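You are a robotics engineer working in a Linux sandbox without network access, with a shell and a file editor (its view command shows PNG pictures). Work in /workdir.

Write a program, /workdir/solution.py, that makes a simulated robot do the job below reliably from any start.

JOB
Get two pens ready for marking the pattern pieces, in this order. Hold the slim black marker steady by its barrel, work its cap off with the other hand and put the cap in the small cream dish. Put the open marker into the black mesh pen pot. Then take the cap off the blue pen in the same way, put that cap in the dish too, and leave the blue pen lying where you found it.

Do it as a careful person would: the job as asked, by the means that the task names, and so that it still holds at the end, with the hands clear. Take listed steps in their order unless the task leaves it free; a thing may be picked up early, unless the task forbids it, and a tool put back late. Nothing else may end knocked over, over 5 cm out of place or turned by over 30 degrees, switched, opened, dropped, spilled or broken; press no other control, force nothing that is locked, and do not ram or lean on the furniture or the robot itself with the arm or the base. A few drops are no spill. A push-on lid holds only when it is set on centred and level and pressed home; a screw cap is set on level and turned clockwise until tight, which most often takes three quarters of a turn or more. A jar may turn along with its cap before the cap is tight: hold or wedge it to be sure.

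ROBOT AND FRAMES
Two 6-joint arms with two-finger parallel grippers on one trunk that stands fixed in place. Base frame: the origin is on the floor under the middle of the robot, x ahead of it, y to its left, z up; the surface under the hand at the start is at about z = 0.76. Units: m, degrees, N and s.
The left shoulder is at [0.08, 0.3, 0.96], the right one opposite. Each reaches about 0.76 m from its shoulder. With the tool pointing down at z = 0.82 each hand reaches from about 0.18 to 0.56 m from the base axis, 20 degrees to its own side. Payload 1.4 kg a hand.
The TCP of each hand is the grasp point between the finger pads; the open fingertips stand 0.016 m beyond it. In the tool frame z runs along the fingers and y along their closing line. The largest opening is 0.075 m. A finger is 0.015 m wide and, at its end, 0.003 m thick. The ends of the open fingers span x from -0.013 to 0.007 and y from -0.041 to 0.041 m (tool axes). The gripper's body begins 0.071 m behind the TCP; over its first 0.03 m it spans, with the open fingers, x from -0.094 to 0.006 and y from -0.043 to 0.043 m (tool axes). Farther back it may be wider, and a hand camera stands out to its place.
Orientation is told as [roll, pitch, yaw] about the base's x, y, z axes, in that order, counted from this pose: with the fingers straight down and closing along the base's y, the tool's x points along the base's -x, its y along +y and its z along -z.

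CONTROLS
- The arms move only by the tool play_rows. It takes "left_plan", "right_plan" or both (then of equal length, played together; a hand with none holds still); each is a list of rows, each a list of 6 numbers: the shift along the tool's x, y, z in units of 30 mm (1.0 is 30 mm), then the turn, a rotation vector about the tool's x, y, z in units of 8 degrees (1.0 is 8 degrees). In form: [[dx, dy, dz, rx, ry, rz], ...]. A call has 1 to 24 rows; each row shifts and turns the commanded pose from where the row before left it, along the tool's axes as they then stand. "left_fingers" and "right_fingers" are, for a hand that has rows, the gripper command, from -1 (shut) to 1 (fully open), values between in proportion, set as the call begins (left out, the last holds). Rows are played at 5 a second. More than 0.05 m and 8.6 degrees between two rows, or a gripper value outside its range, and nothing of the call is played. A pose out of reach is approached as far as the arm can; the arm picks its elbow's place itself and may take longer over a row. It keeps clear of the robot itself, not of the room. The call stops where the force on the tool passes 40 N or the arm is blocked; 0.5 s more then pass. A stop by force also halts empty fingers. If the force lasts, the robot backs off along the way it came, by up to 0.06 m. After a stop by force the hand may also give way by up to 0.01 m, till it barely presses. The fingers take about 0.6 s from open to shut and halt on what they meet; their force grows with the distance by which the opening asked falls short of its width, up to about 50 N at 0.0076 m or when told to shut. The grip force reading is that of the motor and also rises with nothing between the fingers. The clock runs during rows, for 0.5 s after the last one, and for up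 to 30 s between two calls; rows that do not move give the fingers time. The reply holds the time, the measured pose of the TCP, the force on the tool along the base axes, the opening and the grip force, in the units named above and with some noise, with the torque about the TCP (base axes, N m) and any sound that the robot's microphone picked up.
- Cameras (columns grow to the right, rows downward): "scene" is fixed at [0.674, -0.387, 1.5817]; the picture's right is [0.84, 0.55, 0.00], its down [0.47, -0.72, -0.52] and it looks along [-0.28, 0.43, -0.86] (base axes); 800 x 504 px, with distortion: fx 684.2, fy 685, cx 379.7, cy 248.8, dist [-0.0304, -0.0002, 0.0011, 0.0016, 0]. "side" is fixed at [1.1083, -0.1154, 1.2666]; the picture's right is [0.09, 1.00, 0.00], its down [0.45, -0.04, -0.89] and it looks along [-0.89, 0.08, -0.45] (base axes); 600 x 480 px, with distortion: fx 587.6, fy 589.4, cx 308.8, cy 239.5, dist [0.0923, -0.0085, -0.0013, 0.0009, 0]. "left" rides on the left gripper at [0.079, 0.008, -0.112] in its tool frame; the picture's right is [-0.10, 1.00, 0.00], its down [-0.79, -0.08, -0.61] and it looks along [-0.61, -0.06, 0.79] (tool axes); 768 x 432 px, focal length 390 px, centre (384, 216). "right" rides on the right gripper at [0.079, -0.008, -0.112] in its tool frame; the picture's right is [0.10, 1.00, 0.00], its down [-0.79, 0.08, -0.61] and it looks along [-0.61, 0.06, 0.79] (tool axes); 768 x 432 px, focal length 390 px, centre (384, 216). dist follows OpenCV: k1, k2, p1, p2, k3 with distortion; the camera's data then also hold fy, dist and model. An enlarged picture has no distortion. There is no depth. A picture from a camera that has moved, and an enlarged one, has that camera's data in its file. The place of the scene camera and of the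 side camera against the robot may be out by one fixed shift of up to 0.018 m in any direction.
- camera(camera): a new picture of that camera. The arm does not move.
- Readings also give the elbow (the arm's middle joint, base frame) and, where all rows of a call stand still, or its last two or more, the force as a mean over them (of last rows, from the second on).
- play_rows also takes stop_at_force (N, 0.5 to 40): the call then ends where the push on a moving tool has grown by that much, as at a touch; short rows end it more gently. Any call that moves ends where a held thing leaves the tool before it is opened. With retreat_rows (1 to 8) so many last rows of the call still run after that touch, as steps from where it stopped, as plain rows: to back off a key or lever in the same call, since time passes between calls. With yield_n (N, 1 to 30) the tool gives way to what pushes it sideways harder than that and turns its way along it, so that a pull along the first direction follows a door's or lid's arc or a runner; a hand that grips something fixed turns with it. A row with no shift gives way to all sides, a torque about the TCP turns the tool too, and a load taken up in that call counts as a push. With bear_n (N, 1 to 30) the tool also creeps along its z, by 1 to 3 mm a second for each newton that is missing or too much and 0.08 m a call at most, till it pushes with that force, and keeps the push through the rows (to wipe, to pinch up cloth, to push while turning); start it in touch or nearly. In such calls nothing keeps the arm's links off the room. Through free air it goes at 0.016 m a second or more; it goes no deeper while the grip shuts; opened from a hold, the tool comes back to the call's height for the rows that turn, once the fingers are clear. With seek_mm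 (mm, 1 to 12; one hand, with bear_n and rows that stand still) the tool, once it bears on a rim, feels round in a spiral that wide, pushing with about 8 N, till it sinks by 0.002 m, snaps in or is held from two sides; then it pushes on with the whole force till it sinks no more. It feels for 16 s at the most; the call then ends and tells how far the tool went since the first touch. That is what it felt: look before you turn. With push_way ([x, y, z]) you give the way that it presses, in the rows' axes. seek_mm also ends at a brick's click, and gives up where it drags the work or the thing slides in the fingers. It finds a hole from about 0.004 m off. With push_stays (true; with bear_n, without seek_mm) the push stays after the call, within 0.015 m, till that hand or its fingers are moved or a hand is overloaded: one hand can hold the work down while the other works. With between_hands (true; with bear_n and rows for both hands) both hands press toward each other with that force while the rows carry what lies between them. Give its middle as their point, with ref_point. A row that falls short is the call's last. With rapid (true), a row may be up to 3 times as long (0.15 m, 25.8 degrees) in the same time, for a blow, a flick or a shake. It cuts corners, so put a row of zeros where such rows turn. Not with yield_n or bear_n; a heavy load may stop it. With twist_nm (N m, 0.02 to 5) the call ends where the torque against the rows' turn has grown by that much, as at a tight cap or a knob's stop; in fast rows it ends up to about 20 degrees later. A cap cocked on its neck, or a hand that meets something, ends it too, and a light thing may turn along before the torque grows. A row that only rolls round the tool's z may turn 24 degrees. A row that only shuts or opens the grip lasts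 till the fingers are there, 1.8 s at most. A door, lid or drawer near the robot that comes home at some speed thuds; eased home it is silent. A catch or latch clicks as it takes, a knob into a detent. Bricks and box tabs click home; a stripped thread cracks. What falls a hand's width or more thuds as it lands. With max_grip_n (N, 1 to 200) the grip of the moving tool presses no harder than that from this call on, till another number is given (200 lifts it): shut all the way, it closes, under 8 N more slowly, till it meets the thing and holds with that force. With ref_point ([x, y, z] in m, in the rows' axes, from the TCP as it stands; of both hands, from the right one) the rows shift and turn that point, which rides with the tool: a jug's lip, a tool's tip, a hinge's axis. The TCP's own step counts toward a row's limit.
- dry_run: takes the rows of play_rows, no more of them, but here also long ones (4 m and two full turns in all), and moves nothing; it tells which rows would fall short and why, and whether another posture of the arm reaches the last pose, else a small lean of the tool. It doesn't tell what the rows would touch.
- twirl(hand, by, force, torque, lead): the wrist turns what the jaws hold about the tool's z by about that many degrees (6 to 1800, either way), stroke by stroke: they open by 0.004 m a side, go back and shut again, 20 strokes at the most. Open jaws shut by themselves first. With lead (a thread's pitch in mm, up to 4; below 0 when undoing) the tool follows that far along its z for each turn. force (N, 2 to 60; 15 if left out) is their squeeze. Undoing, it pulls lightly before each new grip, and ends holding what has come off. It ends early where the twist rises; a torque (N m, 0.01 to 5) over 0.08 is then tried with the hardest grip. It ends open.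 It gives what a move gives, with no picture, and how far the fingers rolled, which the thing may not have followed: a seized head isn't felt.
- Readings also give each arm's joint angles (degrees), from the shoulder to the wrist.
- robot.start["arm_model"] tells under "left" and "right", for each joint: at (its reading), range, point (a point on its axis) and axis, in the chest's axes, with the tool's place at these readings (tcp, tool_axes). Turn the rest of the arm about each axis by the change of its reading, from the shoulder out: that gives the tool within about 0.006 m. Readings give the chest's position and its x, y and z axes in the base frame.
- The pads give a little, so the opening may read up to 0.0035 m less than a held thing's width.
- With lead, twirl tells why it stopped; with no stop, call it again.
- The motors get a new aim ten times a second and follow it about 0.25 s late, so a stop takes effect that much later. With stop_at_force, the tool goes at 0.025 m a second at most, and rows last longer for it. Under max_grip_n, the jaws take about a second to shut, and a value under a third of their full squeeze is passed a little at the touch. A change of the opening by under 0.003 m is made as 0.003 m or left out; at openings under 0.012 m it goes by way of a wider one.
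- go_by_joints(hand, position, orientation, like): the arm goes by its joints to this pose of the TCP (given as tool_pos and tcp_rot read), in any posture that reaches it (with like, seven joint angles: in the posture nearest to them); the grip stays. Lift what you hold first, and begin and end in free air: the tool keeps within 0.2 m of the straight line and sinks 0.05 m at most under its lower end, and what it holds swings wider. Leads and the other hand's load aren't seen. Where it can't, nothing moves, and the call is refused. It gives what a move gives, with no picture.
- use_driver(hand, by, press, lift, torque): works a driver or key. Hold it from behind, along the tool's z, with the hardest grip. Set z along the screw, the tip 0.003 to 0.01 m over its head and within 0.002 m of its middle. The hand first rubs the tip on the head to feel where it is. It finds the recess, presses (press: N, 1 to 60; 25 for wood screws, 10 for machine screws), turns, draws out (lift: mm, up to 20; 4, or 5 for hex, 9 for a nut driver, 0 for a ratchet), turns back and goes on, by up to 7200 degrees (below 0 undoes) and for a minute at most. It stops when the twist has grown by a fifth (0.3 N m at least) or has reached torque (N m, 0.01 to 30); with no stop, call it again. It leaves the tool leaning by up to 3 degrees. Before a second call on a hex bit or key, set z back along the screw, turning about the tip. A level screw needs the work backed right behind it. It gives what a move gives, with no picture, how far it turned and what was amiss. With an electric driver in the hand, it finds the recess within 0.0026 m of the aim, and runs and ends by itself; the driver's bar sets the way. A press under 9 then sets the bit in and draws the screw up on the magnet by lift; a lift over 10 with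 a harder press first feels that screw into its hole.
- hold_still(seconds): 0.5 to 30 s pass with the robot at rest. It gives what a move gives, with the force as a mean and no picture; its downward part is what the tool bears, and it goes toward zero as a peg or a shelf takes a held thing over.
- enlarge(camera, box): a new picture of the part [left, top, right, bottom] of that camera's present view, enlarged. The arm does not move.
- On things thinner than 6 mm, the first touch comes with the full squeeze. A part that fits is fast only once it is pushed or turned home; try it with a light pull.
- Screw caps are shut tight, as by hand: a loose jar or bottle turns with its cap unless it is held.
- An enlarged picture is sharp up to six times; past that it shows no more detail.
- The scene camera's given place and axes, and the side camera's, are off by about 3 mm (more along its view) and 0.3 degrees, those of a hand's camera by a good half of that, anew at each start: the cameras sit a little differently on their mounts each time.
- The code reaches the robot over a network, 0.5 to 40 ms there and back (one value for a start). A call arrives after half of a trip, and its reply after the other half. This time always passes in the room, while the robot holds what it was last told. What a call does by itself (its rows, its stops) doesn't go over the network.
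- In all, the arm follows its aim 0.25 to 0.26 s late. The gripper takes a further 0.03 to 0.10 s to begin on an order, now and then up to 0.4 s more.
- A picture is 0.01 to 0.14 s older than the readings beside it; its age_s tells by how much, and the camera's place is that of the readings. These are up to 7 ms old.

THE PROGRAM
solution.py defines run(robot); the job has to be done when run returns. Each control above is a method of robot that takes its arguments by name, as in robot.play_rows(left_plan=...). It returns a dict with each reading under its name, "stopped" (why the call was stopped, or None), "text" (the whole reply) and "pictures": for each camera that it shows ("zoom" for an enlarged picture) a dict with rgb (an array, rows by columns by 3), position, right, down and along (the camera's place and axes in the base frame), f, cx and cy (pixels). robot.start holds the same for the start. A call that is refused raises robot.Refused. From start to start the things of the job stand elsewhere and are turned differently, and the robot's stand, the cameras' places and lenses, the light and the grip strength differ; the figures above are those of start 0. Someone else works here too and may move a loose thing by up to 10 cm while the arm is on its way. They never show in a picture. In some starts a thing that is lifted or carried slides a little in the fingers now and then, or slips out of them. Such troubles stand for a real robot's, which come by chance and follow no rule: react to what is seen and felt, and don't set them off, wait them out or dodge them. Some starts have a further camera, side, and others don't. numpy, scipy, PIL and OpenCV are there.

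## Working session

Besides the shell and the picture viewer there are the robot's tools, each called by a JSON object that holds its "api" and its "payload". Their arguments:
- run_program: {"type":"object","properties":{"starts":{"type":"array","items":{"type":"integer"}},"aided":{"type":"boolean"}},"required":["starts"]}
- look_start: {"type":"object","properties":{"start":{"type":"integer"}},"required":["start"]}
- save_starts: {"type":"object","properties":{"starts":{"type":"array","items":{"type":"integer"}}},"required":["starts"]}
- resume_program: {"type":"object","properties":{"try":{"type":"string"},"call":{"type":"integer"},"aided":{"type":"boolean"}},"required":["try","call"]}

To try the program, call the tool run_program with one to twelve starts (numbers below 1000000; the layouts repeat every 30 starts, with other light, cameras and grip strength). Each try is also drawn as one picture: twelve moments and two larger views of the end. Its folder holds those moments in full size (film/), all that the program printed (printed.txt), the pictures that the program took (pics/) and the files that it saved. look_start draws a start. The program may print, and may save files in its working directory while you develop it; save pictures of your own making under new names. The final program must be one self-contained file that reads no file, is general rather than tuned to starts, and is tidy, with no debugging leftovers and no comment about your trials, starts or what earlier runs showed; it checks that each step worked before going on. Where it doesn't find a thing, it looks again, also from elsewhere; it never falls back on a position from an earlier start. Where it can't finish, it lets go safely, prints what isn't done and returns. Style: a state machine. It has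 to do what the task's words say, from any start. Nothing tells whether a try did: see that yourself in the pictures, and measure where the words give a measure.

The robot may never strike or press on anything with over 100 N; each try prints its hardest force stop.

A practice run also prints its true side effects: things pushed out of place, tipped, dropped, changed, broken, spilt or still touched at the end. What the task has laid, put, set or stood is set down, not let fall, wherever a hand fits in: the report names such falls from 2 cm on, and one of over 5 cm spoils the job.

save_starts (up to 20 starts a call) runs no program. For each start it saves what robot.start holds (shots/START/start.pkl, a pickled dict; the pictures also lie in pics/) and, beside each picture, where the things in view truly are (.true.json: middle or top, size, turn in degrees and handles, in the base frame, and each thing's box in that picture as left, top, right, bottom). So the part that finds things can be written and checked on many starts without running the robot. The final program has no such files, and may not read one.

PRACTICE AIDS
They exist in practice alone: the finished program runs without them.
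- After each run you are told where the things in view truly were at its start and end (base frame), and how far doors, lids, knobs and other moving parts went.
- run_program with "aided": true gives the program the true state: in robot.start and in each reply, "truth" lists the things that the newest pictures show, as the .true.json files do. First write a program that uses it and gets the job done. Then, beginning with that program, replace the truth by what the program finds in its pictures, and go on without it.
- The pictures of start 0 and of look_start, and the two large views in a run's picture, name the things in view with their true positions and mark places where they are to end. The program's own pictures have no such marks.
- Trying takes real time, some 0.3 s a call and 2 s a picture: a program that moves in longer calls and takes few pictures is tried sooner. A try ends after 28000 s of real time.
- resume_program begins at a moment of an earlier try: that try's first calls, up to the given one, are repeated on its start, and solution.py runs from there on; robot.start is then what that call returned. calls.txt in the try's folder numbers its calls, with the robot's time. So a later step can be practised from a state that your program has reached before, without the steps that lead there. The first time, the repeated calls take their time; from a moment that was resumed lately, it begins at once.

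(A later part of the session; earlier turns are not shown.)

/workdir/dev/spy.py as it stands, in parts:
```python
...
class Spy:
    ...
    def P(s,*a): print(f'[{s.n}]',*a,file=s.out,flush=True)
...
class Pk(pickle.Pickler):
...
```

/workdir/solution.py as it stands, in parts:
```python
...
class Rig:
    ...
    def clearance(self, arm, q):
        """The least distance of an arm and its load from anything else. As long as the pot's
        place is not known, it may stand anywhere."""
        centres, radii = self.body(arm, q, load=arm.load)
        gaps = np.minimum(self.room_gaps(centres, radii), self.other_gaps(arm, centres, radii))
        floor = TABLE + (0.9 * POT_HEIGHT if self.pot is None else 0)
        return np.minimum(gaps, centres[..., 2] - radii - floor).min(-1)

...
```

```bash
cd /workdir; cat dev/src/g_plan.py; cat dev/wrapper.py dev/spy.py dev/cfg.py
```

```text
# ---------------------------------------------------------------------------- planning

APPROACH_OPENING, RELEASE_OPENING, HOLD_OPENING = 0.034, 0.022, 0.012
STANDOFF, HOVER = 0.05, 0.001
CAP_GRIP, REAR_GRIP, MIDDLE_GRIP = 0.060, -0.048, -0.028
USUAL_PULL, HARDEST_PULL = 12, 24
FEASIBLE = 25


def pinch(place, slant, depth):
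    """A rod in the tool's frame that is pinched at a place, so deep behind the fingertips, with
    its axis turned by `slant` from the tool's x toward its z."""
    axis = turn(1, -np.asarray(slant))[..., 0]
    point = np.array([0.002 - 0.4 * depth, 0, FINGERTIP - depth])
    return Rod(point - np.asarray(place)[..., None] * axis, axis)


def tool_pose(rod, held, roll):
    """The tool pose that puts a held rod at a pose. At roll 0 the fingers come from above."""
    def frame(axis, side):
        side = unit(side - (side * axis).sum(-1, keepdims=True) * axis)
        return np.stack([axis, side, np.cross(axis, side)], -1)

    in_tool = frame(held.axis, np.where(held.axis[..., :1] < 0, -1, 1) * np.array([0.0, 1, 0]))
    rotation = frame(rod.axis, np.cross(rod.axis, UP)) @ turn(0, roll) @ transposed(in_tool)
    return rod.origin - apply(rotation, held.origin), rotation


def gripped(part, rod, pose):
    """The load of a hand at a pose that has shut on a part."""
    held = rod.into(*pose)
    held = Rod(held.origin * [1, 0, 1], unit(held.axis * [1, 0, 1]))
    return Load(part, held, float((pinch(0, 0, 0.006).origin - held.origin) @ held.axis))


def backed_off(pose, distance):
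    return pose[0] - distance * pose[1][..., 2], pose[1]


def raised(pose, height):
    return pose[0] + np.asarray(height)[..., None] * UP, pose[1]


def fingertip_height(pose, opening):
    corners = np.array([[x, side * (opening / 2 + 0.002), FINGERTIP]
                        for x in (-0.005, 0.005) for side in (-1, 1)])
    return pose[0][..., 2] + (pose[1][..., 2, :] @ corners.T).min(-1)


def lowered_onto(pose, load, level):
    """A pose shifted down until the load or a fingertip is at a level."""
    rod = load.rod.out_of(*pose)
    ends = np.minimum(*(rod.at(place)[..., 2] for place in load.part.span)) - load.part.radii[1]
    return raised(pose, level - np.minimum(ends, fingertip_height(pose, HOLD_OPENING)))


def cheapest(plans):
    return min(plans, key=lambda plan: plan[0])


class Planner:
    """Chooses poses that are well within reach and clear of everything. Each plan comes with
    its cost first; one that costs more than FEASIBLE must not be carried out."""

    def __init__(self, rig):
        self.rig = rig
        self.pull = USUAL_PULL

    def strain(self, arm, pose, opening, load=None, low=False):
        """The cost of a pose, its joint angles and its balls. A low hand may touch down."""
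        q, margin = arm.solve(*pose)
        centres, radii = self.rig.body(arm, q, opening, load)
        room, height = self.rig.room_gaps(centres, radii), centres[..., 2] - radii - TABLE
        if low:
            room[..., :8] += 0.008
            height[..., :4] += 0.03
            height[..., 4:8] += 0.01
        gap = np.minimum(room, height).min(-1)
        cost = 30 * shortfall(margin, 4 * DEG) + 3 * shortfall(margin, 16 * DEG)
        cost += 80 * shortfall(gap, 0.012) + 3 * shortfall(gap, 0.02 if low else 0.035)
        return cost, q, (centres, radii)

    def pick(self, arm, rod, places, flip):
        """How to pinch a lying part between two places, the first of which is the better, with
        the hand one way round (flip 0) or the other (flip pi): (cost, tool pose)."""
        level = self.rig.on_surface(rod.at(places[0]))[2] + HOVER
        liked = 20 * DEG * (-1 if places[0] > 0 else 1) * np.cos(flip)

        def poses(rows):
            place, tilt, roll = rows.T
            pose = tool_pose(rod, pinch(place, flip + tilt, 0.006), roll)
            tips = np.maximum(level, rod.at(place)[..., 2] - 0.009)
            return raised(pose, tips - fingertip_height(pose, RELEASE_OPENING))

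        def cost(rows):
            place, tilt, roll = rows.T
            pose = poses(rows)
            down, q, _ = self.strain(arm, pose, RELEASE_OPENING, low=True)
            above = self.strain(arm, raised(pose, STANDOFF), APPROACH_OPENING)[0]
            return (down + 0.5 * above + np.square((tilt - liked) / (25 * DEG))
                    + np.square(roll / (8 * DEG)) + np.square((place - places[0]) / 0.02)
                    + 0.3 * q[..., 5] ** 2)

        best, least = search(cost, [min(places), -50 * DEG, -22 * DEG],
                             [max(places), 50 * DEG, 22 * DEG], 500, 6)
        return least, poses(best)

    def meeting(self, holder, load, start, place, slants):
        """Where a held pen meets the other hand, which is to pinch it at a place with a slant from
        one of the given ranges: (cost, the holder's joints, the other hand's load, its roll)."""
        rig, taker = self.rig, self.rig.other(holder)
        pull = self.pull * np.sign(place - load.place)

        def layout(rows):
            x, y, z, heading, pitch, roll, taker_roll, slant = rows.T
            rod = Rod(np.stack([x, y, TABLE + z], -1), direction(heading, pitch))
            grip = Load(load.part, pinch(place, slant, 0.011), place)
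            return rod, tool_pose(rod, load.rod, roll), tool_pose(rod, grip.rod, taker_roll), grip

        def full_cost(rows):
            rod, held, taken, grip = layout(rows)
            total, q, holder_balls = self.strain(holder, held, HOLD_OPENING, load)
            total += 0.3 * np.square(q - start).sum(-1) + 4 * length(held[0] - holder.pose_at(start)[0])
            waiting = backed_off(taken, STANDOFF)
            for pose in (waiting, taken):
                strain, taker_q, balls = self.strain(taker, pose, APPROACH_OPENING)
                gaps = ball_gaps(*balls, *holder_balls)
                gaps[:, :12, -LOAD_BALLS:] = 1
                gap = gaps.min((1, 2))
                total += 0.6 * strain + 80 * shortfall(gap, 0.018) + 3 * shortfall(gap, 0.04)
            # When the cap lets go, both arms spring to where they are commanded.
            sprung = []
            for arm, joints, hold, force in ((holder, q, load, -pull), (taker, taker_q, grip, pull)):
                pose = arm.pose_at(pushing(joints, hold.point, force * hold.rod.axis))
                part = (cap_of if hold.by_cap else bare)(load.part.name, load.part.colour)
                strain, _, balls = self.strain(arm, pose, HOLD_OPENING, Load(part, hold.rod, hold.place))
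                total += 0.5 * strain + 0.5 * rig.hazard(pose[0])
                total += np.square(length(pose[0] - arm.pose_at(joints)[0]) / (0.005 * self.pull))
                sprung += balls
            total += 40 * shortfall(ball_gaps(*sprung).min((1, 2)), 0.015)
            sight = unit(rod.at(place) - waiting[0] - waiting[1] @ CAMERA_IN_TOOL)
            total += 3 * shortfall(np.abs((sight * held[1][..., 1]).sum(-1)), 0.65)
            total += 3 * shortfall(-sight[:, 2], 0.6)
            total += np.max([rig.hazard(rod.at(end)) for end in (REAR, 0, CAP_TOP)], axis=0)
            return total + 25 * rows[:, 2]

        def cost(rows):
            _, held, taken, _ = layout(rows)
            margin = np.minimum(holder.solve(*held)[1], taker.solve(*taken)[1])
            total = 1e4 - margin
            within = np.flatnonzero(margin > 0)[:1500]
            if len(within):
                total[within] = full_cost(rows[within])
            return total

        heading = load.rod.out_of(*holder.pose_at(start)).heading
        least, best = cheapest(search(cost, [0.25, -0.22, 0.035, heading - np.pi, -0.7, -1.4, -1.5, low],
                                      [0.62, 0.22, 0.19, heading + np.pi, 0.7, 1.4, 1.5, high], 2400, 12)[::-1]
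                               for low, high in slants)
        _, held, _, grip = layout(best)
        return least, holder.solve(*held)[0], grip, best[6]

    def lay(self, arm, load, point, spread, heading=None):
        """How to lay a load down with its middle on a point, or within `spread` of it, and if
        possible with a heading: (cost, tool pose)."""
        def poses(rows):
            swing, pitch, roll, x, y = rows.T
            axis = direction((heading or 0) + swing, pitch)
            rod = Rod(point + np.stack([x, y, 0 * x], -1) - load.part.middle * axis, axis)
            return lowered_onto(tool_pose(rod, load.rod, roll), load, point[2])

        def cost(rows):
            swing, pitch, roll, x, y = rows.T
            pose = poses(rows)
            total, q, _ = self.strain(arm, pose, RELEASE_OPENING, low=True)
            total += 0.5 * self.strain(arm, raised(pose, STANDOFF), RELEASE_OPENING, low=True)[0]
            along = self.rig.body(arm, q, load=load)[0][:, -LOAD_BALLS:]
            room = self.rig.room_gaps(along, load.part.radii[1]).min(-1)
            total += 4 * shortfall(room, min(0.8 * spread, 0.06)) + (x ** 2 + y ** 2) / spread ** 2
            total += np.square(pitch * np.ptp(load.part.span) / 0.008) + np.square(roll / (18 * DEG))
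            if spread > DISH_RADIUS:
                total += self.rig.hazard(along).max(-1)
            if heading is None:
                return total + 0.2 * np.square(q[:, 4:]).sum(-1)
            return total + 8 * np.abs(np.sin(swing)) + 5 * np.abs(swing)

        limit = np.array([np.pi, 40 * DEG, 40 * DEG, spread, spread])
        level_seeds = np.linspace(-np.pi, np.pi, 37)[:, None] * np.eye(5)[0]
        best, least = search(cost, -limit, limit, 1200, 10, level_seeds)
        return least, poses(best)

    def stand_in_pot(self, arm, load, steady=False):
        """How to stand a held pen in the pot, free end down: (cost, pose inside, pose above).
        It had better not lean toward the scene camera, which would then hardly see it.
        A steady plan keeps close to the arm's present posture."""
        toward_camera = unit((self.rig.calibration.scene.position - self.rig.pot) * [1, 1, 0])

        def poses(rows):
            heading, lean, roll = rows.T
            axis = np.sign(load.place - load.free_end) * direction(heading, np.pi / 2 - lean)
            above = self.rig.pot + (POT_HEIGHT + 0.03) * UP
            inside = self.rig.pot + POT_FLOOR * UP - 0.05 * np.tan(lean)[..., None] * direction(heading)
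            return [tool_pose(Rod(point - load.free_end * axis, axis), load.rod, roll)
                    for point in (inside + max(0, 0.112 - abs(load.place - load.free_end)) * UP, above)]

        def cost(rows):
            inside, above = poses(rows)
            total, q, _ = self.strain(arm, inside, RELEASE_OPENING, low=True)
            total += self.strain(arm, above, RELEASE_OPENING)[0]
            total += 1000 * shortfall(abs(load.place - load.free_end), 0.11)
            total += np.maximum(0, direction(rows[:, 0]) @ toward_camera)
            total += 2 * steady * length(q - arm.q)
            return total + np.square((rows[:, 1] - 12 * DEG) / (12 * DEG)) + 0.2 * np.square(q[:, 4:]).sum(-1)

        best, least = search(cost, [-np.pi, 2 * DEG, -np.pi], [np.pi, 26 * DEG, np.pi])
        return (least, *poses(best))

    def make_way(self, arm, poses):
        """Joint angles at which an arm with a load is clear of poses of the other arm."""
        other = self.rig.other(arm)
        taken = [self.strain(other, pose, APPROACH_OPENING)[2] for pose in (other.pose, *poses)]

        def cost(rows):
            pose = arm.pose_at(arm.q + rows)
            total, _, balls = self.strain(arm, pose, HOLD_OPENING, arm.load)
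            gap = np.min([ball_gaps(*balls, *others).min((1, 2)) for others in taken], axis=0)
            total += 30 * shortfall(gap, 0.08) + self.rig.hazard(balls[0][:, -LOAD_BALLS:]).max(-1)
            return total + 5 * (pose[0][:, 2] - TABLE) + 2 * length(rows)

        return arm.q + search(cost, [-0.7] * 6, [0.7] * 6, 900, 10, np.zeros((1, 6)))[0]
import sys; sys.path.insert(0,'/workdir/dev')
import sol, spy as S, numpy as np, pickle, traceback, cfg
def run(robot):
    spy=S.Spy(robot); S.hook(sol,spy)
    try:
        job=S.load_job(cfg.RESUME,spy) if robot.start['time_s']>5 else sol.Job(spy)
        spy.job=job; cfg.prepare(sol,spy,job); job.run()
    except Exception: traceback.print_exc(file=spy.out); print('CRASH')
    pickle.dump(spy.log,open('log.pkl','wb')); spy.out.close()
import pickle, time, copy, numpy as np, os, io, builtins
NAMES={'black':'pattern marker','blue':'blue fabric pen','red':'red fabric pen'}
class Spy:
    """logs calls and truth for development"""
    def __init__(s,robot):
        s.r=robot; s.start=robot.start; s.Refused=robot.Refused; s.n=0; s.log=[]; s.truth=s.things(robot.start); s.t=0
        s.off=np.zeros(3); s.known={}; s.before=None; s.job=None; s.out=open('dbg.txt','w'); s.note_moves(); s.P('cwd',os.getcwd())
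    def P(s,*a): print(f'[{s.n}]',*a,file=s.out,flush=True)
    def things(s,r):
        t=r.get('truth') or []
        return t if isinstance(t,list) else t['things']
    def note_moves(s):
        held=[NAMES[a.load.part.colour] for a in s.job.rig.arms if a.load] if s.job else []
        for t in s.truth:
            n=t['name']
            if n in ('pen cap','pattern weight') or 'moves' in t: continue
            o=s.known.get(n)
            if n in held: s.known.pop(n,None); continue
            if o is None: s.known[n]=t; continue
            d=np.subtract(t['centre'],o['centre']); dy=(t.get('yaw',0)-o.get('yaw',0)+90)%180-90
            if np.abs(d).max()>(.012 if n=='pattern marker' and t['centre'][2]>.8 else .0035) or ('fabric pen' in n and abs(dy)>4): s.P('MOVED',n,1000*d,dy); s.known[n]=t
    def __getattr__(s,name):
        def f(**k):
            if s.before: s.before(s,name,k)
            s.n+=1
            try: r=getattr(s.r,name)(**k)
            except s.Refused as e: s.P('REFUSED',name,e); raise
            if r.get('pictures'): s.truth=s.things(r); s.note_moves()
            if r.get('stopped') or r.get('heard'): s.P('STOP' if r.get('stopped') else 'HEARD',r.get('stopped') or '',r.get('heard') or '',r.get('left_gripper_width'),r.get('right_gripper_width'))
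            if 'out of reach' in r.get('text',''): s.P('STOP',[l for l in r['text'].split('\n') if 'out of reach' in l])
            s.t=r.get('time_s',s.t)
            s.log.append((s.n,name,k,{a:b for a,b in r.items() if a!='pictures'}))
            return r
        return f
    def save_view(s,tag,v,rig,**more):
        d=dict(v.__dict__); d['rgb']=np.clip(v.rgb,0,255).astype(np.float16 if tag=='over' else np.uint8); d['clear']=v.clear.astype(np.uint8)
        arms={a.name:dict(q=a.q,pose=a.pose,opening=a.opening,hulls=a.hand_hulls(),load=None if a.load is None else (a.load.part.name,a.load.part.span,a.load.rod.origin,a.load.rod.axis,a.load.place)) for a in rig.arms}
        pickle.dump(dict(view=d,truth=s.truth,arms=arms,base=(s.off,np.eye(3)),dish=rig.dish,pot=rig.pot,state=s.job.state.name,**more),open(f'v{s.n:03d}_{tag}.pkl','wb'))
class Pk(pickle.Pickler):
    big={}
    def persistent_id(s,o):
        if isinstance(o,Spy): return 'robot'
        if isinstance(o,np.ndarray) and o.size>200000:
            if id(o) not in s.big: s.big[id(o)]=o; np.save(f'big{id(o)}.npy',o)
            return f'big{id(o)}.npy'
def load_job(f,spy):
    class U(pickle.Unpickler):
        def persistent_load(s,p): return spy if p=='robot' else np.load(os.path.dirname(f)+'/'+p)
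    job,spy.off,spy.n=U(open(f,'rb')).load(); return job
def hook(sol,spy):
    np.set_printoptions(precision=1,suppress=True,linewidth=200)
    P=spy.P; L=sol.length
    def after(cls,name,fn):
        o=getattr(cls,name)
        def w(*a,**k): r=o(*a,**k); fn(r,*a,**k); return r
        setattr(cls,name,w)
    R=sol.Rig
    after(R,'overview',lambda v,rig:spy.save_view('over',v,rig))
    after(R,'scene_close_up',lambda v,rig,p,r:spy.save_view('zoom',v,rig,point=p))
    after(R,'hand_view',lambda v,rig,arm:spy.save_view(arm.name,v,rig))
    sol.print=lambda *a:(P('PRINT',*a),builtins.print(*a))
    st=sol.Job.step
    def step(job):
        spy.job=job; P('==',job.state.name,'%.0fs'%spy.t)
        if job.surveyed and not spy.off.any() and 'pen pot' in spy.known and 'button dish' in spy.known:
            spy.off=(job.rig.pot+job.rig.dish-spy.known['pen pot']['centre']-spy.known['button dish']['centre'])/2*[1,1,0]
        if job.surveyed: Pk(open(f'job{spy.n:03d}.pkl','wb')).dump((job,spy.off,spy.n))
        return st(job)
    sol.Job.step=step
    def err(part,rod):
        cap=part.span[0]>0
        c=[np.array(t['centre'])+spy.off for t in spy.truth if t['name']==('pen cap' if cap else NAMES[part.colour])]
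        p=rod.at(.058 if cap else 0)
        return None if not c else 1000*(min(c,key=lambda c:L(c-p))-p)
    def held(r,views,load,pose):
        e=err(load.part,(r or load).rod.out_of(*pose))
        P('  held',None if r is None else 'slide %.1f pivot %.1f'%(1000*(r.place-load.place),np.degrees(np.cross(load.rod.axis,r.rod.axis)[1])),'err',None if e is None else e@pose[1])
    after(sol,'fit_held',held)
    after(sol,'length_in_pot',lambda r,*a:P('  in pot %.1f'%(1000*r)))
    after(sol,'find_in_dish',lambda r,v,d,c:P('  in dish',c.colour,None if r is None else 1000*(r.at(.058)-d)[:2]))
    after(sol.Lookout,'find_lying',lambda r,s,part,*a:P('  find',part.name,'%.2f'%r[1],None if r[0] is None else err(part,r[0])))
    after(sol.Lookout,'find_again',lambda r,s,part,rod,v:P('  again',part.name,None if r is None else (1000*(r.at(part.middle)-rod.at(part.middle)))[:2]))
    after(sol.Job,'choose_grip',lambda r,*a:P('  grip',r[0].name,r[1],round(r[2])))
    depth=[0]; oc=sol.Job.onward_cost
    def onward(job,arm,load,start):
        depth[0]+=1; r=oc(job,arm,load,start); depth[0]-=1
        if not depth[0]: P('  option',arm.name,'%.3f'%load.place,load.rod.axis,'%.1f'%r)
        return r
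    sol.Job.onward_cost=onward
    for n in ('dish_plan','goal_plan'): after(sol.Job,n,lambda r,j,arm,l,n=n:depth[0] or P(' ',n,'%.1f'%r[0],np.degrees(arm.solve(*r[1])[0]).round()))
    after(sol.Job,'meeting_plan',lambda r,j,arm,l,s:depth[0] or P('  meet %.1f'%r[0],np.degrees(r[1]).round(),(1000*arm.pose_at(r[1])[0]).round(),r[2].rod.axis))
    def settled(r,rig,arm,q,tolerance=.0015,tries=4):
        e=arm.pose_at(q)[0]-arm.pose[0]
        if L(e)>1.5*tolerance+.001: P('  unsettled',arm.name,1000*e,'tol',1000*tolerance)
    after(R,'settle',settled)
    g=R.grip
    def grip(rig,arm,c):
        p=arm.pose[0]; h=sol.fingertip_height(arm.pose,arm.opening)-sol.TABLE; r=g(rig,arm,c); P('  shut',arm.name,arm.opening,'tips %.1f'%(1000*h),'shift',1000*(arm.pose[0]-p)); return r
    R.grip=grip
    lg=R.let_go
    def let_go(rig,arm,o):
        if arm.load: rod=arm.load.rod.out_of(*arm.pose); P('  let go',arm.load.part.name,'ends z',1000*(rod.at(arm.load.part.span)[:,2]-sol.TABLE))
        lg(rig,arm,o)
    R.let_go=let_go
    l=sol.Calibration.learn
    def learn(self,arm,picture,view):
        p0,R0=arm.pose; ok=l(self,arm,picture,view); p,Rr=arm.pose
        if ok:
            S=self.sightings[-1]; tp=self.pivot+(1+self.values[2])*(S[5]-self.pivot); v=self.hand_view(arm,picture); dR=S[6]@v.rotation.T
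            e=tp+dR@(p-v.position)-p
            if L(e)>.003 or (self.count(arm)>3 and L(p-p0)>.002): P('  learn',arm.name,'change',(p-p0)*1000,'resid',e*1000)
        else: P('  learn',arm.name,'failed')
        return ok
    sol.Calibration.learn=learn
import os, numpy as np
RESUME=''
SLIDE={53,69,71}
def prepare(sol,spy,job):
    start=int(os.getcwd().split('start')[-1])
    if start not in SLIDE: return
    done=set(); m=sol.Lookout.measure_load
    def spoil(arm):
        ld=arm.load; R=arm.pose[1]; best=None
        for s in(-1,1):
            ax=sol.turn(1,s*20*sol.DEG)@ld.rod.axis; pl=ld.place+.006*np.sign(ld.free_end-ld.place)
            n=sol.Load(ld.part,sol.Rod(ld.point-pl*ax,ax),pl); z=(R@n.rod.at(ld.free_end))[2]
            if best is None or z>best[0]: best=z,n
        arm.load=best[1]; spy.P('PRINT spoil',ld.part.name)
    def measure(arm,views):
        r=m(arm,views); key=job.state.name,arm.load.part.name
        if key not in done: done.add(key); spoil(arm); return True
        return r
    sol.Lookout.measure_load=staticmethod(measure)
```

```bash
cd /workdir; ls runs/028_start26; wc -l runs/028_start26/calls.txt; head -c 600 runs/028_start26/calls.txt; echo; grep -n "hold_still" runs/028_start26/calls.txt | grep -v "0.5" | head -20
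```

```text
calls.txt
film
film.png
pics
printed.txt
solution.py
307 runs/028_start26/calls.txt
1 0.1 s camera
2 0.1 s enlarge
3 0.1 s enlarge
4 0.1 s enlarge
5 0.2 s enlarge
6 8.4 s play_rows
7 11.5 s play_rows
8 12.5 s hold_still
9 12.5 s camera
10 18.0 s play_rows
11 19.0 s hold_still
12 19.0 s camera
13 24.4 s play_rows
14 25.4 s hold_still
15 25.4 s camera
16 30.4 s play_rows
17 31.4 s hold_still
18 31.4 s camera
19 35.7 s play_rows
20 36.8 s play_rows
21 39.9 s play_rows
22 40.9 s hold_still
23 40.9 s camera
24 46.5 s play_rows
25 47.5 s hold_still
26 47.5 s camera
27 51.4 s play_rows
28 52.4 s hold_still
29 52.5 s camera
30 58.3 s play_rows
31 59.3 s hold_still
32 59.3 s camera
33
8:8 12.5 s hold_still
11:11 19.0 s hold_still
14:14 25.4 s hold_still
17:17 31.4 s hold_still
22:22 40.9 s hold_still
25:25 47.5 s hold_still
28:28 52.4 s hold_still
31:31 59.3 s hold_still
41:41 77.8 s hold_still
46:46 82.2 s hold_still
55:55 90.4 s hold_still
71:71 117.8 s hold_still
92:92 147.9 s hold_still
99:99 156.3 s hold_still
105:105 167.3 s hold_still
112:112 186.8 s hold_still
130:130 212.5 s hold_still
138:138 226.7 s hold_still
143:143 232.7 s hold_still
151:151 239.2 s hold_still
```

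```bash
cd /workdir/dev; cat >> spy.py <<'EOF'
    ro=R.route
    def route(rig,arm,goal):
        try: return ro(rig,arm,goal)
        except sol.Setback:
            P('  NOWAY',arm.name,np.degrees(arm.q).round(),np.degrees(goal).round(),'ends',1000*rig.clearance(arm,np.array([arm.q,goal])))
            Pk(open(f'noway{spy.n:03d}.pkl','wb')).dump(((spy.job,arm.name,goal),spy.off,spy.n)); raise
    R.route=route
EOF
cd ..; cp dev/wrapper.py solution.py; sed -n 1,200p dev/src/a_head.py
```

```text
"""Uncap the black marker and the blue pen.

Both caps go into the dish, the marker into the pen pot, and the blue pen back to its place.

The arms' readings are off by up to centimetres, so the program first calibrates them: it
matches the marbling of the table in the hands' pictures with that in the scene camera's.
All places are then told in one "world" frame, which is tied to the scene camera and has the
table top at z = TABLE. The job itself is the state machine in class Job.
"""
import copy
from collections import Counter
from contextlib import suppress
from dataclasses import dataclass
from enum import Enum, auto

import cv2
import numpy as np
from scipy.optimize import least_squares
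from scipy.spatial.transform import Rotation

DEG = np.pi / 180
UP = np.array([0.0, 0.0, 1.0])
RANDOM = np.random.default_rng(0)

TABLE = 0.76
DISH_RADIUS, DISH_HEIGHT, DISH_FOOT, DISH_FLOOR = 0.061, 0.032, 0.032, 0.007
POT_RADIUS, POT_HEIGHT, POT_FLOOR = 0.040, 0.098, 0.003
CLOTH_HEIGHT = 0.005

# Places along a pen are counted from the middle of its barrel toward its cap.
REAR, CAP_MOUTH, NIB, CAP_TOP = -0.0675, 0.041, 0.0675, 0.075
BARREL_RADIUS, CAP_RADIUS = 0.0056, 0.0066


# ---------------------------------------------------------------------------- geometry

def unit(v):
    return v / np.maximum(np.linalg.norm(v, axis=-1, keepdims=True), 1e-12)


def length(v):
    return np.sqrt(np.sum(np.square(v), axis=-1))


def turn(axis, angle):
    """Rotation matrices about the coordinate axis 0, 1 or 2."""
    angle = np.asarray(angle, float)
    i, j = (axis + 1) % 3, (axis + 2) % 3
    matrix = np.zeros(angle.shape + (3, 3))
    matrix[..., axis, axis] = 1
    matrix[..., i, i] = matrix[..., j, j] = np.cos(angle)
    matrix[..., j, i] = np.sin(angle)
    matrix[..., i, j] = -matrix[..., j, i]
    return matrix


def from_rotvec(vector):
    return Rotation.from_rotvec(vector).as_matrix()


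def to_rotvec(matrix):
    return Rotation.from_matrix(matrix).as_rotvec()


def apply(matrix, vector):
    return (matrix @ np.asarray(vector)[..., None])[..., 0]


def transposed(matrix):
    return np.swapaxes(matrix, -1, -2)


def direction(heading, pitch=0.0):
    heading, pitch = np.broadcast_arrays(heading, pitch)
    level = np.cos(pitch)
    return np.stack([np.cos(heading) * level, np.sin(heading) * level, np.sin(pitch)], -1)


def segment_distance(points, start, end):
    share = np.clip((points - start) @ (end - start) / np.sum(np.square(end - start)), 0, 1)
    return length(points - start - share[..., None] * (end - start))


def ball_gaps(centres, radii, other_centres, other_radii):
    """The table of distances between the balls of two sets."""
    squares = (np.square(centres).sum(-1)[..., None] + np.square(other_centres).sum(-1)[..., None, :]
               - 2 * centres @ transposed(other_centres))
    return np.sqrt(np.maximum(squares, 0)) - radii[:, None] - other_radii


def shortfall(value, wanted):
    """A cost that is 0 from the wanted value up, and 1 where the value is 0."""
    return np.square(np.maximum(0, 1 - value / wanted))


def search(cost, low, high, count=1500, rounds=7, seeds=None):
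    """Minimise a cost of rows of parameters within a box, by sampling ever closer."""
    low, high = np.array(low, float), np.array(high, float)
    rows = RANDOM.uniform(low, high, (count, len(low)))
    if seeds is not None:
        rows = np.vstack([seeds, rows])
    costs = cost(rows)
    brood = max(min(count, 150), count // 6)
    for step in range(rounds):
        keep = np.argsort(costs)[:max(3, brood // (8 + 4 * step))]
        spread = 0.12 * 0.02 ** (step / rounds) * (high - low)
        children = rows[RANDOM.choice(keep, brood)] + RANDOM.normal(size=(brood, len(low))) * spread
        children = np.clip(children, low, high)
        rows, costs = np.vstack([rows[keep], children]), np.r_[costs[keep], cost(children)]
    return rows[costs.argmin()], costs.min()


@dataclass
class Rod:
    """The pose of a pen or of its cap: the place 0 along it, and the way toward the cap's top."""
    origin: np.ndarray
    axis: np.ndarray

    def at(self, place):
        return self.origin + np.asarray(place)[..., None] * self.axis

    @property
    def heading(self):
        return np.arctan2(self.axis[1], self.axis[0])

    def out_of(self, position, rotation):
        """This pose, given in a tool's frame, in the frame in which the tool's pose is told."""
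        return Rod(position + apply(rotation, self.origin), apply(rotation, self.axis))

    def into(self, position, rotation):
        back = transposed(rotation)
        return Rod(apply(back, self.origin - position), apply(back, self.axis))
```

{"api": "run_program", "payload": {"starts": [26,27,56,57], "aided": true}}

```text
start 26: the program ran to its end; ended at 383 s after 241 calls; force stops 0; side effects: none; picture: runs/029_start26/film.png
truly, at the start (base frame, m): pattern marker middle [0.433, 0.097, 0.766], turned -90.0 degrees; button dish middle [0.329, -0.114, 0.776], turned -57.0 degrees; pen pot middle [0.532, -0.023, 0.809], turned -130.0 degrees; blue fabric pen middle [0.567, -0.143, 0.766], turned -90.0 degrees; pen cap middle [0.375, 0.095, 0.766], turned -90.0 degrees; pattern weight middle [0.64, 0.285, 0.775], turned -90.0 degrees; pen cap middle [0.625, -0.145, 0.766], turned -90.0 degrees; red fabric pen middle [0.687, -0.159, 0.766], turned -83.0 degrees; pattern weight middle [0.715, 0.287, 0.775], turned -70.0 degrees; pen cap middle [0.745, -0.155, 0.766], turned -83.0 degrees; pattern weight middle [0.79, 0.283, 0.775], turned -50.0 degrees; pocket welt piece middle [0.72, -0.07, 0.761], its own corners [[0.63, -0.02, 0.76], [0.63, -0.12, 0.76], [0.81, -0.12, 0.761], [0.81, -0.02, 0.76]], 100% lying open
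truly, at the end (base frame, m): pattern marker middle [0.535, -0.025, 0.82], turned -153.0 degrees; button dish middle [0.326, -0.112, 0.776], turned -57.0 degrees; pen pot middle [0.532, -0.023, 0.809], turned -130.0 degrees; blue fabric pen middle [0.563, -0.132, 0.765], turned -92.0 degrees; pen cap middle [0.346, -0.113, 0.773], turned 148.0 degrees; pen cap middle [0.307, -0.113, 0.773], turned 124.0 degrees; pattern weight middle [0.64, 0.285, 0.775], turned -90.0 degrees; red fabric pen middle [0.687, -0.159, 0.766], turned -83.0 degrees; pattern weight middle [0.715, 0.287, 0.775], turned -70.0 degrees; pen cap middle [0.745, -0.155, 0.766], turned -83.0 degrees; pocket welt piece middle [0.72, -0.07, 0.761], its own corners [[0.63, -0.02, 0.76], [0.63, -0.12, 0.76], [0.81, -0.12, 0.761], [0.81, -0.02, 0.76]], 100% lying open; pattern weight middle [0.79, 0.283, 0.775], turned -50.0 degrees
The job is done.

start 27: the program ran to its end; ended at 468 s after 307 calls; force stops 0; side effects: none; picture: runs/029_start27/film.png
truly, at the start (base frame, m): pattern marker middle [0.657, 0.116, 0.766], turned -135.0 degrees; button dish middle [0.509, 0.065, 0.776], turned 127.0 degrees; pen pot middle [0.617, -0.06, 0.809], turned 56.0 degrees; blue fabric pen middle [0.583, -0.149, 0.766], turned -135.0 degrees; pen cap middle [0.622, -0.191, 0.766], turned -135.0 degrees; red fabric pen middle [0.656, -0.245, 0.766], turned -128.0 degrees; pen cap middle [0.615, 0.155, 0.766], turned -135.0 degrees; pen cap middle [0.7, -0.283, 0.766], turned -128.0 degrees; steam iron middle [0.283, -0.614, 0.829], turned 164.0 degrees; pocket welt piece middle [0.742, -0.205, 0.761], its own corners [[0.714, -0.106, 0.76], [0.644, -0.177, 0.76], [0.771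, -0.304, 0.761], [0.841, -0.233, 0.76]], 100% lying open; interfacing offcut middle [0.614, -0.634, 0.766], its own corners [[0.608, -0.597, 0.766], [0.554, -0.653, 0.767], [0.63, -0.661, 0.766], [0.69, -0.645, 0.766]], 100% lying open
truly, at the end (base frame, m): pattern marker middle [0.614, -0.063, 0.82], turned 133.0 degrees; button dish middle [0.509, 0.065, 0.776], turned 127.0 degrees; pen pot middle [0.618, -0.06, 0.809], turned 56.0 degrees; blue fabric pen middle [0.57, -0.134, 0.765], turned -139.0 degrees; pen cap middle [0.51, 0.075, 0.773], turned -105.0 degrees; red fabric pen middle [0.656, -0.245, 0.766], turned -128.0 degrees; pen cap middle [0.507, 0.048, 0.773], turned -109.0 degrees; pen cap middle [0.7, -0.283, 0.766], turned -128.0 degrees; steam iron middle [0.283, -0.614, 0.829], turned 164.0 degrees; pocket welt piece middle [0.742, -0.205, 0.761], its own corners [[0.714, -0.106, 0.76], [0.644, -0.177, 0.76], [0.771, -0.304, 0.761], [0.841, -0.233, 0.76]], 100% lying open; interfacing offcut middle [0.614, -0.634, 0.766], its own corners [[0.608, -0.597, 0.766], [0.554, -0.653, 0.767], [0.63, -0.661, 0.766], [0.69, -0.645, 0.766]], 100% lying open
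truly, parts that move: spray button slides from 0 (shut) to 5 (open) mm: -0 at the start, -0 to -0 on the way, -0 at the end; heat dial turns from 0 (shut) to 270 (open) degrees: 0 at the start, 0 to 0 on the way, 0 at the end; steam slider slides from 0 (shut) to 10 (open) mm: 0 at the start, 0 to 0 on the way, 0 at the end; fill flap turns from 0 (shut) to 120 (open) degrees: -0 at the start, -0 to -0 on the way, -0 at the end
Setback in FETCH_PEN: a move ended early: stopped in row 7 (right hand): the held thing left the tool; the commanded pose is now the measured one
The job is done.

start 56: the program ran to its end; ended at 437 s after 285 calls; force stops 0; side effects: none; picture: runs/029_start56/film.png
truly, at the start (base frame, m): pattern marker middle [0.433, 0.097, 0.766], turned -90.0 degrees; button dish middle [0.329, -0.114, 0.776], turned -57.0 degrees; pen pot middle [0.532, -0.023, 0.809], turned -130.0 degrees; blue fabric pen middle [0.567, -0.143, 0.766], turned -90.0 degrees; pen cap middle [0.375, 0.095, 0.766], turned -90.0 degrees; pattern weight middle [0.64, 0.285, 0.775], turned -90.0 degrees; pen cap middle [0.625, -0.145, 0.766], turned -90.0 degrees; red fabric pen middle [0.687, -0.159, 0.766], turned -83.0 degrees; pattern weight middle [0.715, 0.287, 0.775], turned -70.0 degrees; pen cap middle [0.745, -0.155, 0.766], turned -83.0 degrees; pattern weight middle [0.79, 0.283, 0.775], turned -50.0 degrees; pocket welt piece middle [0.72, -0.07, 0.761], its own corners [[0.63, -0.02, 0.76], [0.63, -0.12, 0.76], [0.81, -0.12, 0.761], [0.81, -0.02, 0.76]], 100% lying open
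truly, at the end (base frame, m): pattern marker middle [0.529, -0.02, 0.82], turned 163.0 degrees; button dish middle [0.329, -0.114, 0.776], turned -57.0 degrees; pen pot middle [0.533, -0.023, 0.809], turned -130.0 degrees; blue fabric pen middle [0.569, -0.135, 0.765], turned 87.0 degrees; pen cap middle [0.33, -0.133, 0.773], turned -45.0 degrees; pen cap middle [0.331, -0.104, 0.773], turned -59.0 degrees; pattern weight middle [0.64, 0.285, 0.775], turned -90.0 degrees; red fabric pen middle [0.687, -0.159, 0.766], turned -83.0 degrees; pattern weight middle [0.715, 0.287, 0.775], turned -70.0 degrees; pen cap middle [0.745, -0.155, 0.766], turned -83.0 degrees; pattern weight middle [0.79, 0.283, 0.775], turned -50.0 degrees; pocket welt piece middle [0.72, -0.07, 0.761], its own corners [[0.63, -0.02, 0.76], [0.63, -0.12, 0.76], [0.81, -0.12, 0.761], [0.81, -0.02, 0.76]], 100% lying open
Setback in JOIN_HANDS: a move ended early: stopped in row 6 (right hand): the held thing left the tool; the commanded pose is now the measured one
Setback in DISH_CAP: no clear way for the left arm
Setback in DISH_CAP: a move ended early: a pose is out of reach
The job is done.

start 57: the program ran to its end; ended at 411 s after 263 calls; force stops 0; side effects: none; picture: runs/029_start57/film.png
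truly, at the start (base frame, m): pattern marker middle [0.657, 0.116, 0.766], turned -135.0 degrees; button dish middle [0.509, 0.065, 0.776], turned 127.0 degrees; pen pot middle [0.617, -0.06, 0.809], turned 56.0 degrees; blue fabric pen middle [0.583, -0.149, 0.766], turned -135.0 degrees; pen cap middle [0.622, -0.191, 0.766], turned -135.0 degrees; red fabric pen middle [0.656, -0.245, 0.766], turned -128.0 degrees; pen cap middle [0.615, 0.155, 0.766], turned -135.0 degrees; spray button middle [0.317, -0.615, 0.877], slid to -0.0 (shut 0.0, open 0.005); pen cap middle [0.7, -0.283, 0.766], turned -128.0 degrees; fill flap middle [0.353, -0.633, 0.857], turned to -0.0 degrees (shut 0.0, open 120.0); heat dial middle [0.276, -0.612, 0.836], turned to 0.0 degrees (shut 0.0, open 270.0); steam shot button middle [0.313, -0.63, 0.877], slid to -0.0 (shut 0.0, open 0.005); steam iron middle [0.283, -0.614, 0.829], turned 164.0 degrees; pocket welt piece middle [0.742, -0.205, 0.761], its own corners [[0.714, -0.106, 0.76], [0.644, -0.177, 0.76], [0.771, -0.304, 0.761], [0.841, -0.233, 0.76]], 100% lying open; interfacing offcut middle [0.614, -0.634, 0.766], its own corners [[0.608, -0.597, 0.766], [0.554, -0.653, 0.767], [0.63, -0.661, 0.766], [0.69, -0.645, 0.766]], 100% lying open
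truly, at the end (base frame, m): pattern marker middle [0.614, -0.065, 0.82], turned -121.0 degrees; button dish middle [0.509, 0.066, 0.776], turned 127.0 degrees; pen pot middle [0.619, -0.059, 0.809], turned 58.0 degrees; blue fabric pen middle [0.586, -0.146, 0.765], turned -135.0 degrees; red fabric pen middle [0.656, -0.245, 0.766], turned -128.0 degrees; pen cap middle [0.511, 0.072, 0.773], turned 89.0 degrees; pen cap middle [0.508, 0.045, 0.773], turned 137.0 degrees; pen cap middle [0.7, -0.283, 0.766], turned -128.0 degrees; spray button middle [0.317, -0.615, 0.877], slid to -0.0 (shut 0.0, open 0.005); fill flap middle [0.353, -0.633, 0.857], turned to -0.0 degrees (shut 0.0, open 120.0); heat dial middle [0.276, -0.612, 0.836], turned to 0.0 degrees (shut 0.0, open 270.0); steam shot button middle [0.313, -0.63, 0.877], slid to -0.0 (shut 0.0, open 0.005); steam iron middle [0.283, -0.614, 0.829], turned 164.0 degrees; pocket welt piece middle [0.742, -0.205, 0.761], its own corners [[0.714, -0.106, 0.76], [0.644, -0.177, 0.76], [0.771, -0.304, 0.761], [0.841, -0.233, 0.76]], 100% lying open; interfacing offcut middle [0.614, -0.634, 0.766], its own corners [[0.608, -0.597, 0.766], [0.554, -0.653, 0.767], [0.63, -0.661, 0.766], [0.69, -0.645, 0.766]], 100% lying open
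truly, parts that move: spray button slides from 0 (shut) to 5 (open) mm: -0 at the start, -0 to -0 on the way, -0 at the end; fill flap turns from 0 (shut) to 120 (open) degrees: -0 at the start, -0 to -0 on the way, -0 at the end; heat dial turns from 0 (shut) to 270 (open) degrees: 0 at the start, 0 to 0 on the way, 0 at the end; steam shot button slides from 0 (shut) to 5 (open) mm: -0 at the start, -0 to -0 on the way, -0 at the end
The job is done.
```

```bash
cd /workdir; cp dev/final_v2.py solution.py; ls runs/029_start*/noway*; grep -n -B25 -A45 NOWAY runs/029_start56/dbg.txt | cut -c1-260
```

```text
runs/029_start56/noway213.pkl
51-[156]   meet 5.7 [ 39.  55.  56.  60.  28. -32.] [392.  44. 844.] [-0.9  0.  -0.4]
52-[157] STOP stopped in row 6 (right hand): the held thing left the tool; the commanded pose is now the measured one thud 0.0343 0.0
53-[158] PRINT Setback in JOIN_HANDS: a move ended early: stopped in row 6 (right hand): the held thing left the tool; the commanded pose is now the measured one
54-[158] == RECOVER 249s
55-[164] == FETCH_PEN 255s
56-[165]   find blue pen 2.23 [-0.8  0.5 -0.1]
57-[165]   option right -0.028 [-0.9  0.   0.3] 8.5
58-[165]   option right 0.060 [-1.   0.   0.2] 21.2
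59-[165]   option left -0.038 [-0.8 -0.   0.6] 20.9
60-[165]   grip right (-0.028, -0.048) 3
61-[171]   again blue pen [-1.2 -0.3]
62-[176]   again blue pen [4.8 0.4]
63-[176]   again red pen [12.6  4.9]
64-[181]   again blue pen [0.7 0.3]
65-[185]   shut right 0.0092 tips 1.4 shift [ 0.4  0.2 -1.2]
66-[186] == JOIN_HANDS 286s
67-[188]   held slide 3.2 pivot -0.7 err [ 2.2  0.9 -0.4]
68-[188]   meet 4.6 [ 65.  53.  80.  31. -60. -12.] [381.  35. 836.] [-0.9  0.  -0.5]
69-[192]   held slide 0.9 pivot 0.4 err [-0.   0.5 -0.1]
70-[197]   held slide 1.8 pivot 0.4 err [-1.7  0.7  0.9]
71-[204]   shut left 0.0117 tips 47.5 shift [-0.1  0.6  3.2]
72-[204] == PULL_CAP 315s
73-[210] HEARD  pop 0.0117 0.0092
74-[210] == DISH_CAP 319s
75-[212]   dish_plan 3.6 [-66.  63.  56.  62.  10.  85.]
76:[213]   NOWAY left [ -7.  51.  79.  50. -33. -57.] [-66.  60.  52.  69.  10.  85.] ends [43.4 44.2]
77-[213] PRINT Setback in DISH_CAP: no clear way for the left arm
78-[213] == RECOVER 326s
79-[216] == DISH_CAP 329s
80-[218]   dish_plan 3.5 [-66.  62.  58.  61.  10.  86.]
81-[222]   learn left change [ 0.2  1.6 -1.7] resid [-0.4  0.9 -1.2]
82-[224]   in dish black [ 3.1 10.1]
83-[224]   dish_plan 3.6 [-66.  62.  59.  60.  10.  86.]
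84-[224]   dish_plan 6.4 [-48.  64.  54.  55. -12. -60.]
85-[226] STOP ['left hand out of reach, approached as far as the arm can: row 4 (row 4: the arm would meet the other arm; short by 0.004 m and 4.0 degrees)']
86-[227] PRINT Setback in DISH_CAP: a move ended early: a pose is out of reach
87-[227] == RECOVER 353s
88-[230] == DISH_CAP 354s
89-[232]   dish_plan 3.5 [-66.  62.  57.  61.  10.  85.]
90-[240]   in dish black [ 5.5 11.3]
91-[240]   dish_plan 3.6 [-66.  62.  57.  61.  10.  86.]
92-[240]   dish_plan 6.1 [-65.  63.  55.  55.  10.  61.]
93-[242]   let go blue pen's cap ends z [15.1 28.8]
94-[248]   in dish blue [  6.7 -16.8]
95-[249] == RETURN_BARREL 385s
96-[254]   held slide 3.3 pivot -2.0 err [-5.8  0.6  1.5]
97-[254]   goal_plan 0.8 [17. 56. 68. 37. -2. 20.]
98-[262]   held slide -4.1 pivot 2.2 err [-0.5  0.  -0.8]
99-[262]   again red pen [-0.7  0.5]
100-[262]   goal_plan 0.8 [18. 53. 75. 32. -2. 21.]
101-[266]   let go open blue pen ends z [4.8 4.8]
102-[272]   again open blue pen [-0.9 -2.6]
103-[272] == CHECK_ALL 430s
104-[275]   in dish black [3.1 9.7]
105-[280]   find open black marker 0.00 None
106-[282]   in pot 10.0
107-[284]   in dish blue [  0.6 -20.2]
108-[285]   find open blue pen 1.80 [-1.   0.1 -0.6]
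109-[285] PRINT The job is done.
```

```bash
cd /workdir; cat dev/src/b_arm.py
```

```text
# ---------------------------------------------------------------------------- the arms

UPPER_ARM, WRIST_LINK = 0.264, 0.074
FOREARM = np.array([0.245, 0.0, 0.06])
WRIST_IN_TOOL = np.array([-0.044, 0.0, -0.1663])
CAMERA_IN_TOOL = np.array([0.079, 0.0, -0.112])
JOINT_LIMITS = DEG * np.array([[-148, -88, 2, -88, -88, -118], [148, 118, 175, 88, 88, 118]])
FRICTION_LAG = DEG * np.array([0.4, 0.8, 0.45, 0.45, 0.35, 0.35])
MOST_LEAD = DEG * np.array([1, 2.5, 2.5, 2.2, 1.2, 1.2])
STIFFNESS = np.array([80.0, 80, 80, 10, 10, 10])
FINGERTIP, FULL_OPENING = 0.016, 0.075

# Balls that cover a finger (x, distance from its pad, z, radius) and the rest of the hand.
FINGER_BALLS = np.array([
    [0.000, 0.001, 0.010, 0.006], [-0.004, 0.000, -0.003, 0.011], [-0.004, 0.003, -0.021, 0.012],
    [-0.024, 0.003, -0.021, 0.012], [-0.007, 0.010, -0.043, 0.016], [-0.038, 0.010, -0.042, 0.016],
    [-0.010, 0.014, -0.063, 0.019], [-0.048, 0.014, -0.063, 0.019], [-0.081, 0.014, -0.064, 0.018]])
HAND_BALLS = np.array(
    [[x, y, -0.080, 0.022] for x in (-0.012, -0.044, -0.077) for y in (-0.026, 0.026)]
    + [[-0.044, 0, -0.110, 0.033], [-0.044, 0, -0.140, 0.033], [-0.083, 0, -0.100, 0.022]]
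    + [[x, 0, -0.125, 0.014] for x in (0.0, 0.025, 0.05)] + [[0.085, 0, -0.123, 0.025]])
LINK_RADII = np.array([0.038, 0.040, 0.042, 0.045, 0.04, 0.04, 0.04, 0.045, 0.06, 0.05])
LOAD_BALLS = 8


def chain(side, q):
    """Shoulder, elbow, fourth joint, wrist, the fourth link's axes and the tool's axes."""
    swing = turn(2, q[..., 0])
    shoulder = np.array([0.06, 0.3 * side, 0.96]) + 0.02 * swing[..., 0]
    elbow = shoulder + UPPER_ARM * (swing @ turn(1, q[..., 1]))[..., 2]
    pitch = q[..., 1] + q[..., 2] - np.pi / 2
    fourth = elbow + swing @ turn(1, pitch) @ FOREARM
    link = swing @ turn(1, pitch + q[..., 3])
    tool = link @ turn(2, q[..., 4]) @ turn(0, q[..., 5]) @ turn(1, np.pi / 2)
    return shoulder, elbow, fourth, fourth + WRIST_LINK * link[..., 0], link, tool


def forward(side, q):
    *_, wrist, _, tool = chain(side, q)
    return wrist - tool @ WRIST_IN_TOOL, tool


def inverse(side, position, rotation):
    """The joint angles for a tool pose, and their margin to the limits (below 0: out of reach)."""
    wrist = position + rotation @ WRIST_IN_TOOL - np.array([0.06, 0.3 * side, 0.96])
    swing = np.arctan2(wrist[..., 1], wrist[..., 0])
    hand = turn(2, -swing) @ rotation @ turn(1, -np.pi / 2)
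    pitch = np.arctan2(-hand[..., 2, 0], hand[..., 0, 0])
    out = length(wrist[..., :2]) - 0.02 - WRIST_LINK * np.cos(pitch)
    up = wrist[..., 2] + WRIST_LINK * np.sin(pitch)
    fore = length(FOREARM)
    stretch = (out ** 2 + up ** 2 - UPPER_ARM ** 2 - fore ** 2) / (2 * UPPER_ARM * fore)
    bend = np.arccos(np.clip(stretch, -1, 1))
    lift = np.arctan2(out, up) - np.arctan2(fore * np.sin(bend), UPPER_ARM + fore * np.cos(bend))
    elbow = bend + np.arctan2(FOREARM[2], FOREARM[0])
    q = np.stack([swing, lift, elbow, pitch - lift - elbow + np.pi / 2,
                  np.arcsin(np.clip(hand[..., 1, 0], -1, 1)),
                  np.arctan2(-hand[..., 1, 2], hand[..., 1, 1])], -1)
    margin = np.minimum(q - JOINT_LIMITS[0], JOINT_LIMITS[1] - q).min(-1)
    margin = np.minimum(margin, 78 * DEG - np.abs(q[..., 4]))
    return q, np.minimum(margin, 0.5 * (bend - 10 * DEG) - np.maximum(0, stretch - 1))


def pushing(q, point, force):
    """The command with which joints that stay at q exert a force at a point (both in tool axes)."""
    shoulder, elbow, fourth, wrist, link, tool = chain(0, q)
    point, force = wrist + apply(tool, point - WRIST_IN_TOOL), apply(tool, force)
    joints = [(np.array([0.06, 0, 0]), UP), (shoulder, link[..., 1]), (elbow, link[..., 1]),
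              (fourth, link[..., 1]), (wrist, link[..., 2]), (wrist, tool[..., 2])]
    torques = [(np.cross(point - pivot, force) * axis).sum(-1) for pivot, axis in joints]
    return q + np.stack(torques, -1) / STIFFNESS


def trunk_distance(points):
    """The distance of points from the robot's shelf, its mast and the feet of its arms."""
    distance = length(points - np.clip(points, [-0.1, -0.43, 0], [0.165, 0.43, 0.864]))
    for x, y, top, radius in ((-0.02, 0, 2, 0.03), (0.06, 0.3, 0.94, 0.05), (0.06, -0.3, 0.94, 0.05)):
        distance = np.minimum(distance, length(points - np.clip(points, [x, y, 0], [x, y, top])) - radius)
    return distance


def sag_shape(q):
    """How the arm's weight bears on its joints, each in an arbitrary unit."""
    pitch = q[..., 1] + q[..., 2] - np.pi / 2
    load = np.zeros_like(q)
    load[..., 3] = np.cos(pitch + q[..., 3]) * (0.5 + 0.5 * np.cos(q[..., 4]))
    load[..., 2] = 0.3 * load[..., 3] + np.cos(pitch - 0.24)
    load[..., 1] = load[..., 2] + 1.5 * np.sin(q[..., 1])
    return load


class Arm:
    """One arm: its readings, its calibration and what it holds. Poses are in the world frame."""

    def __init__(self, name, start):
        self.name = name
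        self.side = 1 if name == "left" else -1
        self.base_shift, self.base_turn = np.zeros(3), np.eye(3)
        self.offsets, self.sag, self.slack, self.mount = np.zeros((4, 6))
        self.load = None
        self.shunned = []
        self.read(start)
        self.command = self.read_pose
        self.home = self.read_q

    def read(self, reply):
        angles = Rotation.from_euler("xyz", reply[self.name + "_tcp_rot"], degrees=True)
        self.read_pose = (np.array(reply[self.name + "_tool_pos"], float),
                          angles.as_matrix() @ np.diag([-1.0, 1.0, -1.0]))
        self.read_q = inverse(self.side, *self.read_pose)[0]
        self.posture = list(reply[self.name + "_joint angles"])
        self.opening = float(reply[self.name + "_gripper_width"])

    @property
    def lag(self):
        """For each joint, from -1 to 1, the side of its command on which it has come to rest."""
        return np.tanh((self.read_q - inverse(self.side, *self.command)[0]) / 0.003)

    @property
    def q(self):
        return self.read_q + self.offsets + self.sag * sag_shape(self.read_q) + self.slack * self.lag

    @property
    def commanded_q(self):
        q = inverse(self.side, *self.command)[0]
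        return q + self.offsets + self.sag * sag_shape(q)

    @property
    def pose(self):
        return self.pose_at(self.q)

    def pose_at(self, q):
        position, rotation = forward(self.side, q)
        return position @ self.base_turn.T + self.base_shift, self.base_turn @ rotation

    def solve(self, position, rotation):
        """Like `inverse`; the margin also shrinks near joint angles that were not reached before."""
        q, margin = inverse(self.side, (position - self.base_shift) @ self.base_turn,
                            self.base_turn.T @ rotation)
        for shunned in self.shunned:
            margin = np.minimum(margin, 0.3 * length(q - shunned))
        return q, margin

    def command_for(self, q):
        return forward(self.side, q - self.offsets - self.sag * sag_shape(q))

    def balls(self, q, opening):
        """Centres and radii of balls that cover the arm; the fingers' come first, tips first."""
        shoulder, elbow, fourth, wrist, link, tool = chain(self.side, q)
        fingers = np.repeat(FINGER_BALLS + [0, opening / 2, 0, 0], 2, axis=0)
        fingers[::2, 1] *= -1
        hand = np.vstack([fingers, HAND_BALLS])
        links = [wrist, wrist + 0.055 * link[..., 2], fourth + 0.045 * link[..., 2]]
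        links += [fourth + share * (elbow - fourth) for share in (0, 0.2, 0.4, 0.6, 0.8, 1)]
        links.append((shoulder + elbow) / 2)
        centres = np.concatenate([
            wrist[..., None, :] + (hand[:, :3] - WRIST_IN_TOOL) @ transposed(tool),
            np.stack(links, -2)], -2)
        return centres @ self.base_turn.T + self.base_shift, np.r_[hand[:, 3], LINK_RADII]

    def hand_hulls(self):
        """The corners of the two fingers and of the gripper's body."""
        position, rotation = self.pose
        outline = ((0.007, 0.017, 0.004), (-0.007, 0.017, 0.004), (0.007, -0.055, 0.03),
                   (-0.065, -0.047, 0.03), (0.007, -0.075, 0.03), (-0.09, -0.075, 0.03))
        hulls = [[[x, side * (self.opening / 2 + y), z] for x, z, thick in outline for y in (0, thick)]
                 for side in (-1, 1)]
        half = max(0.044, self.opening / 2 + 0.03)
        hulls.append([[x, y, z] for x, z in ((0.007, -0.062), (-0.094, -0.052), (0.007, -0.1),
                                             (-0.094, -0.1)) for y in (-half, half)])
        return [position + np.array(hull) @ rotation.T for hull in hulls]
```

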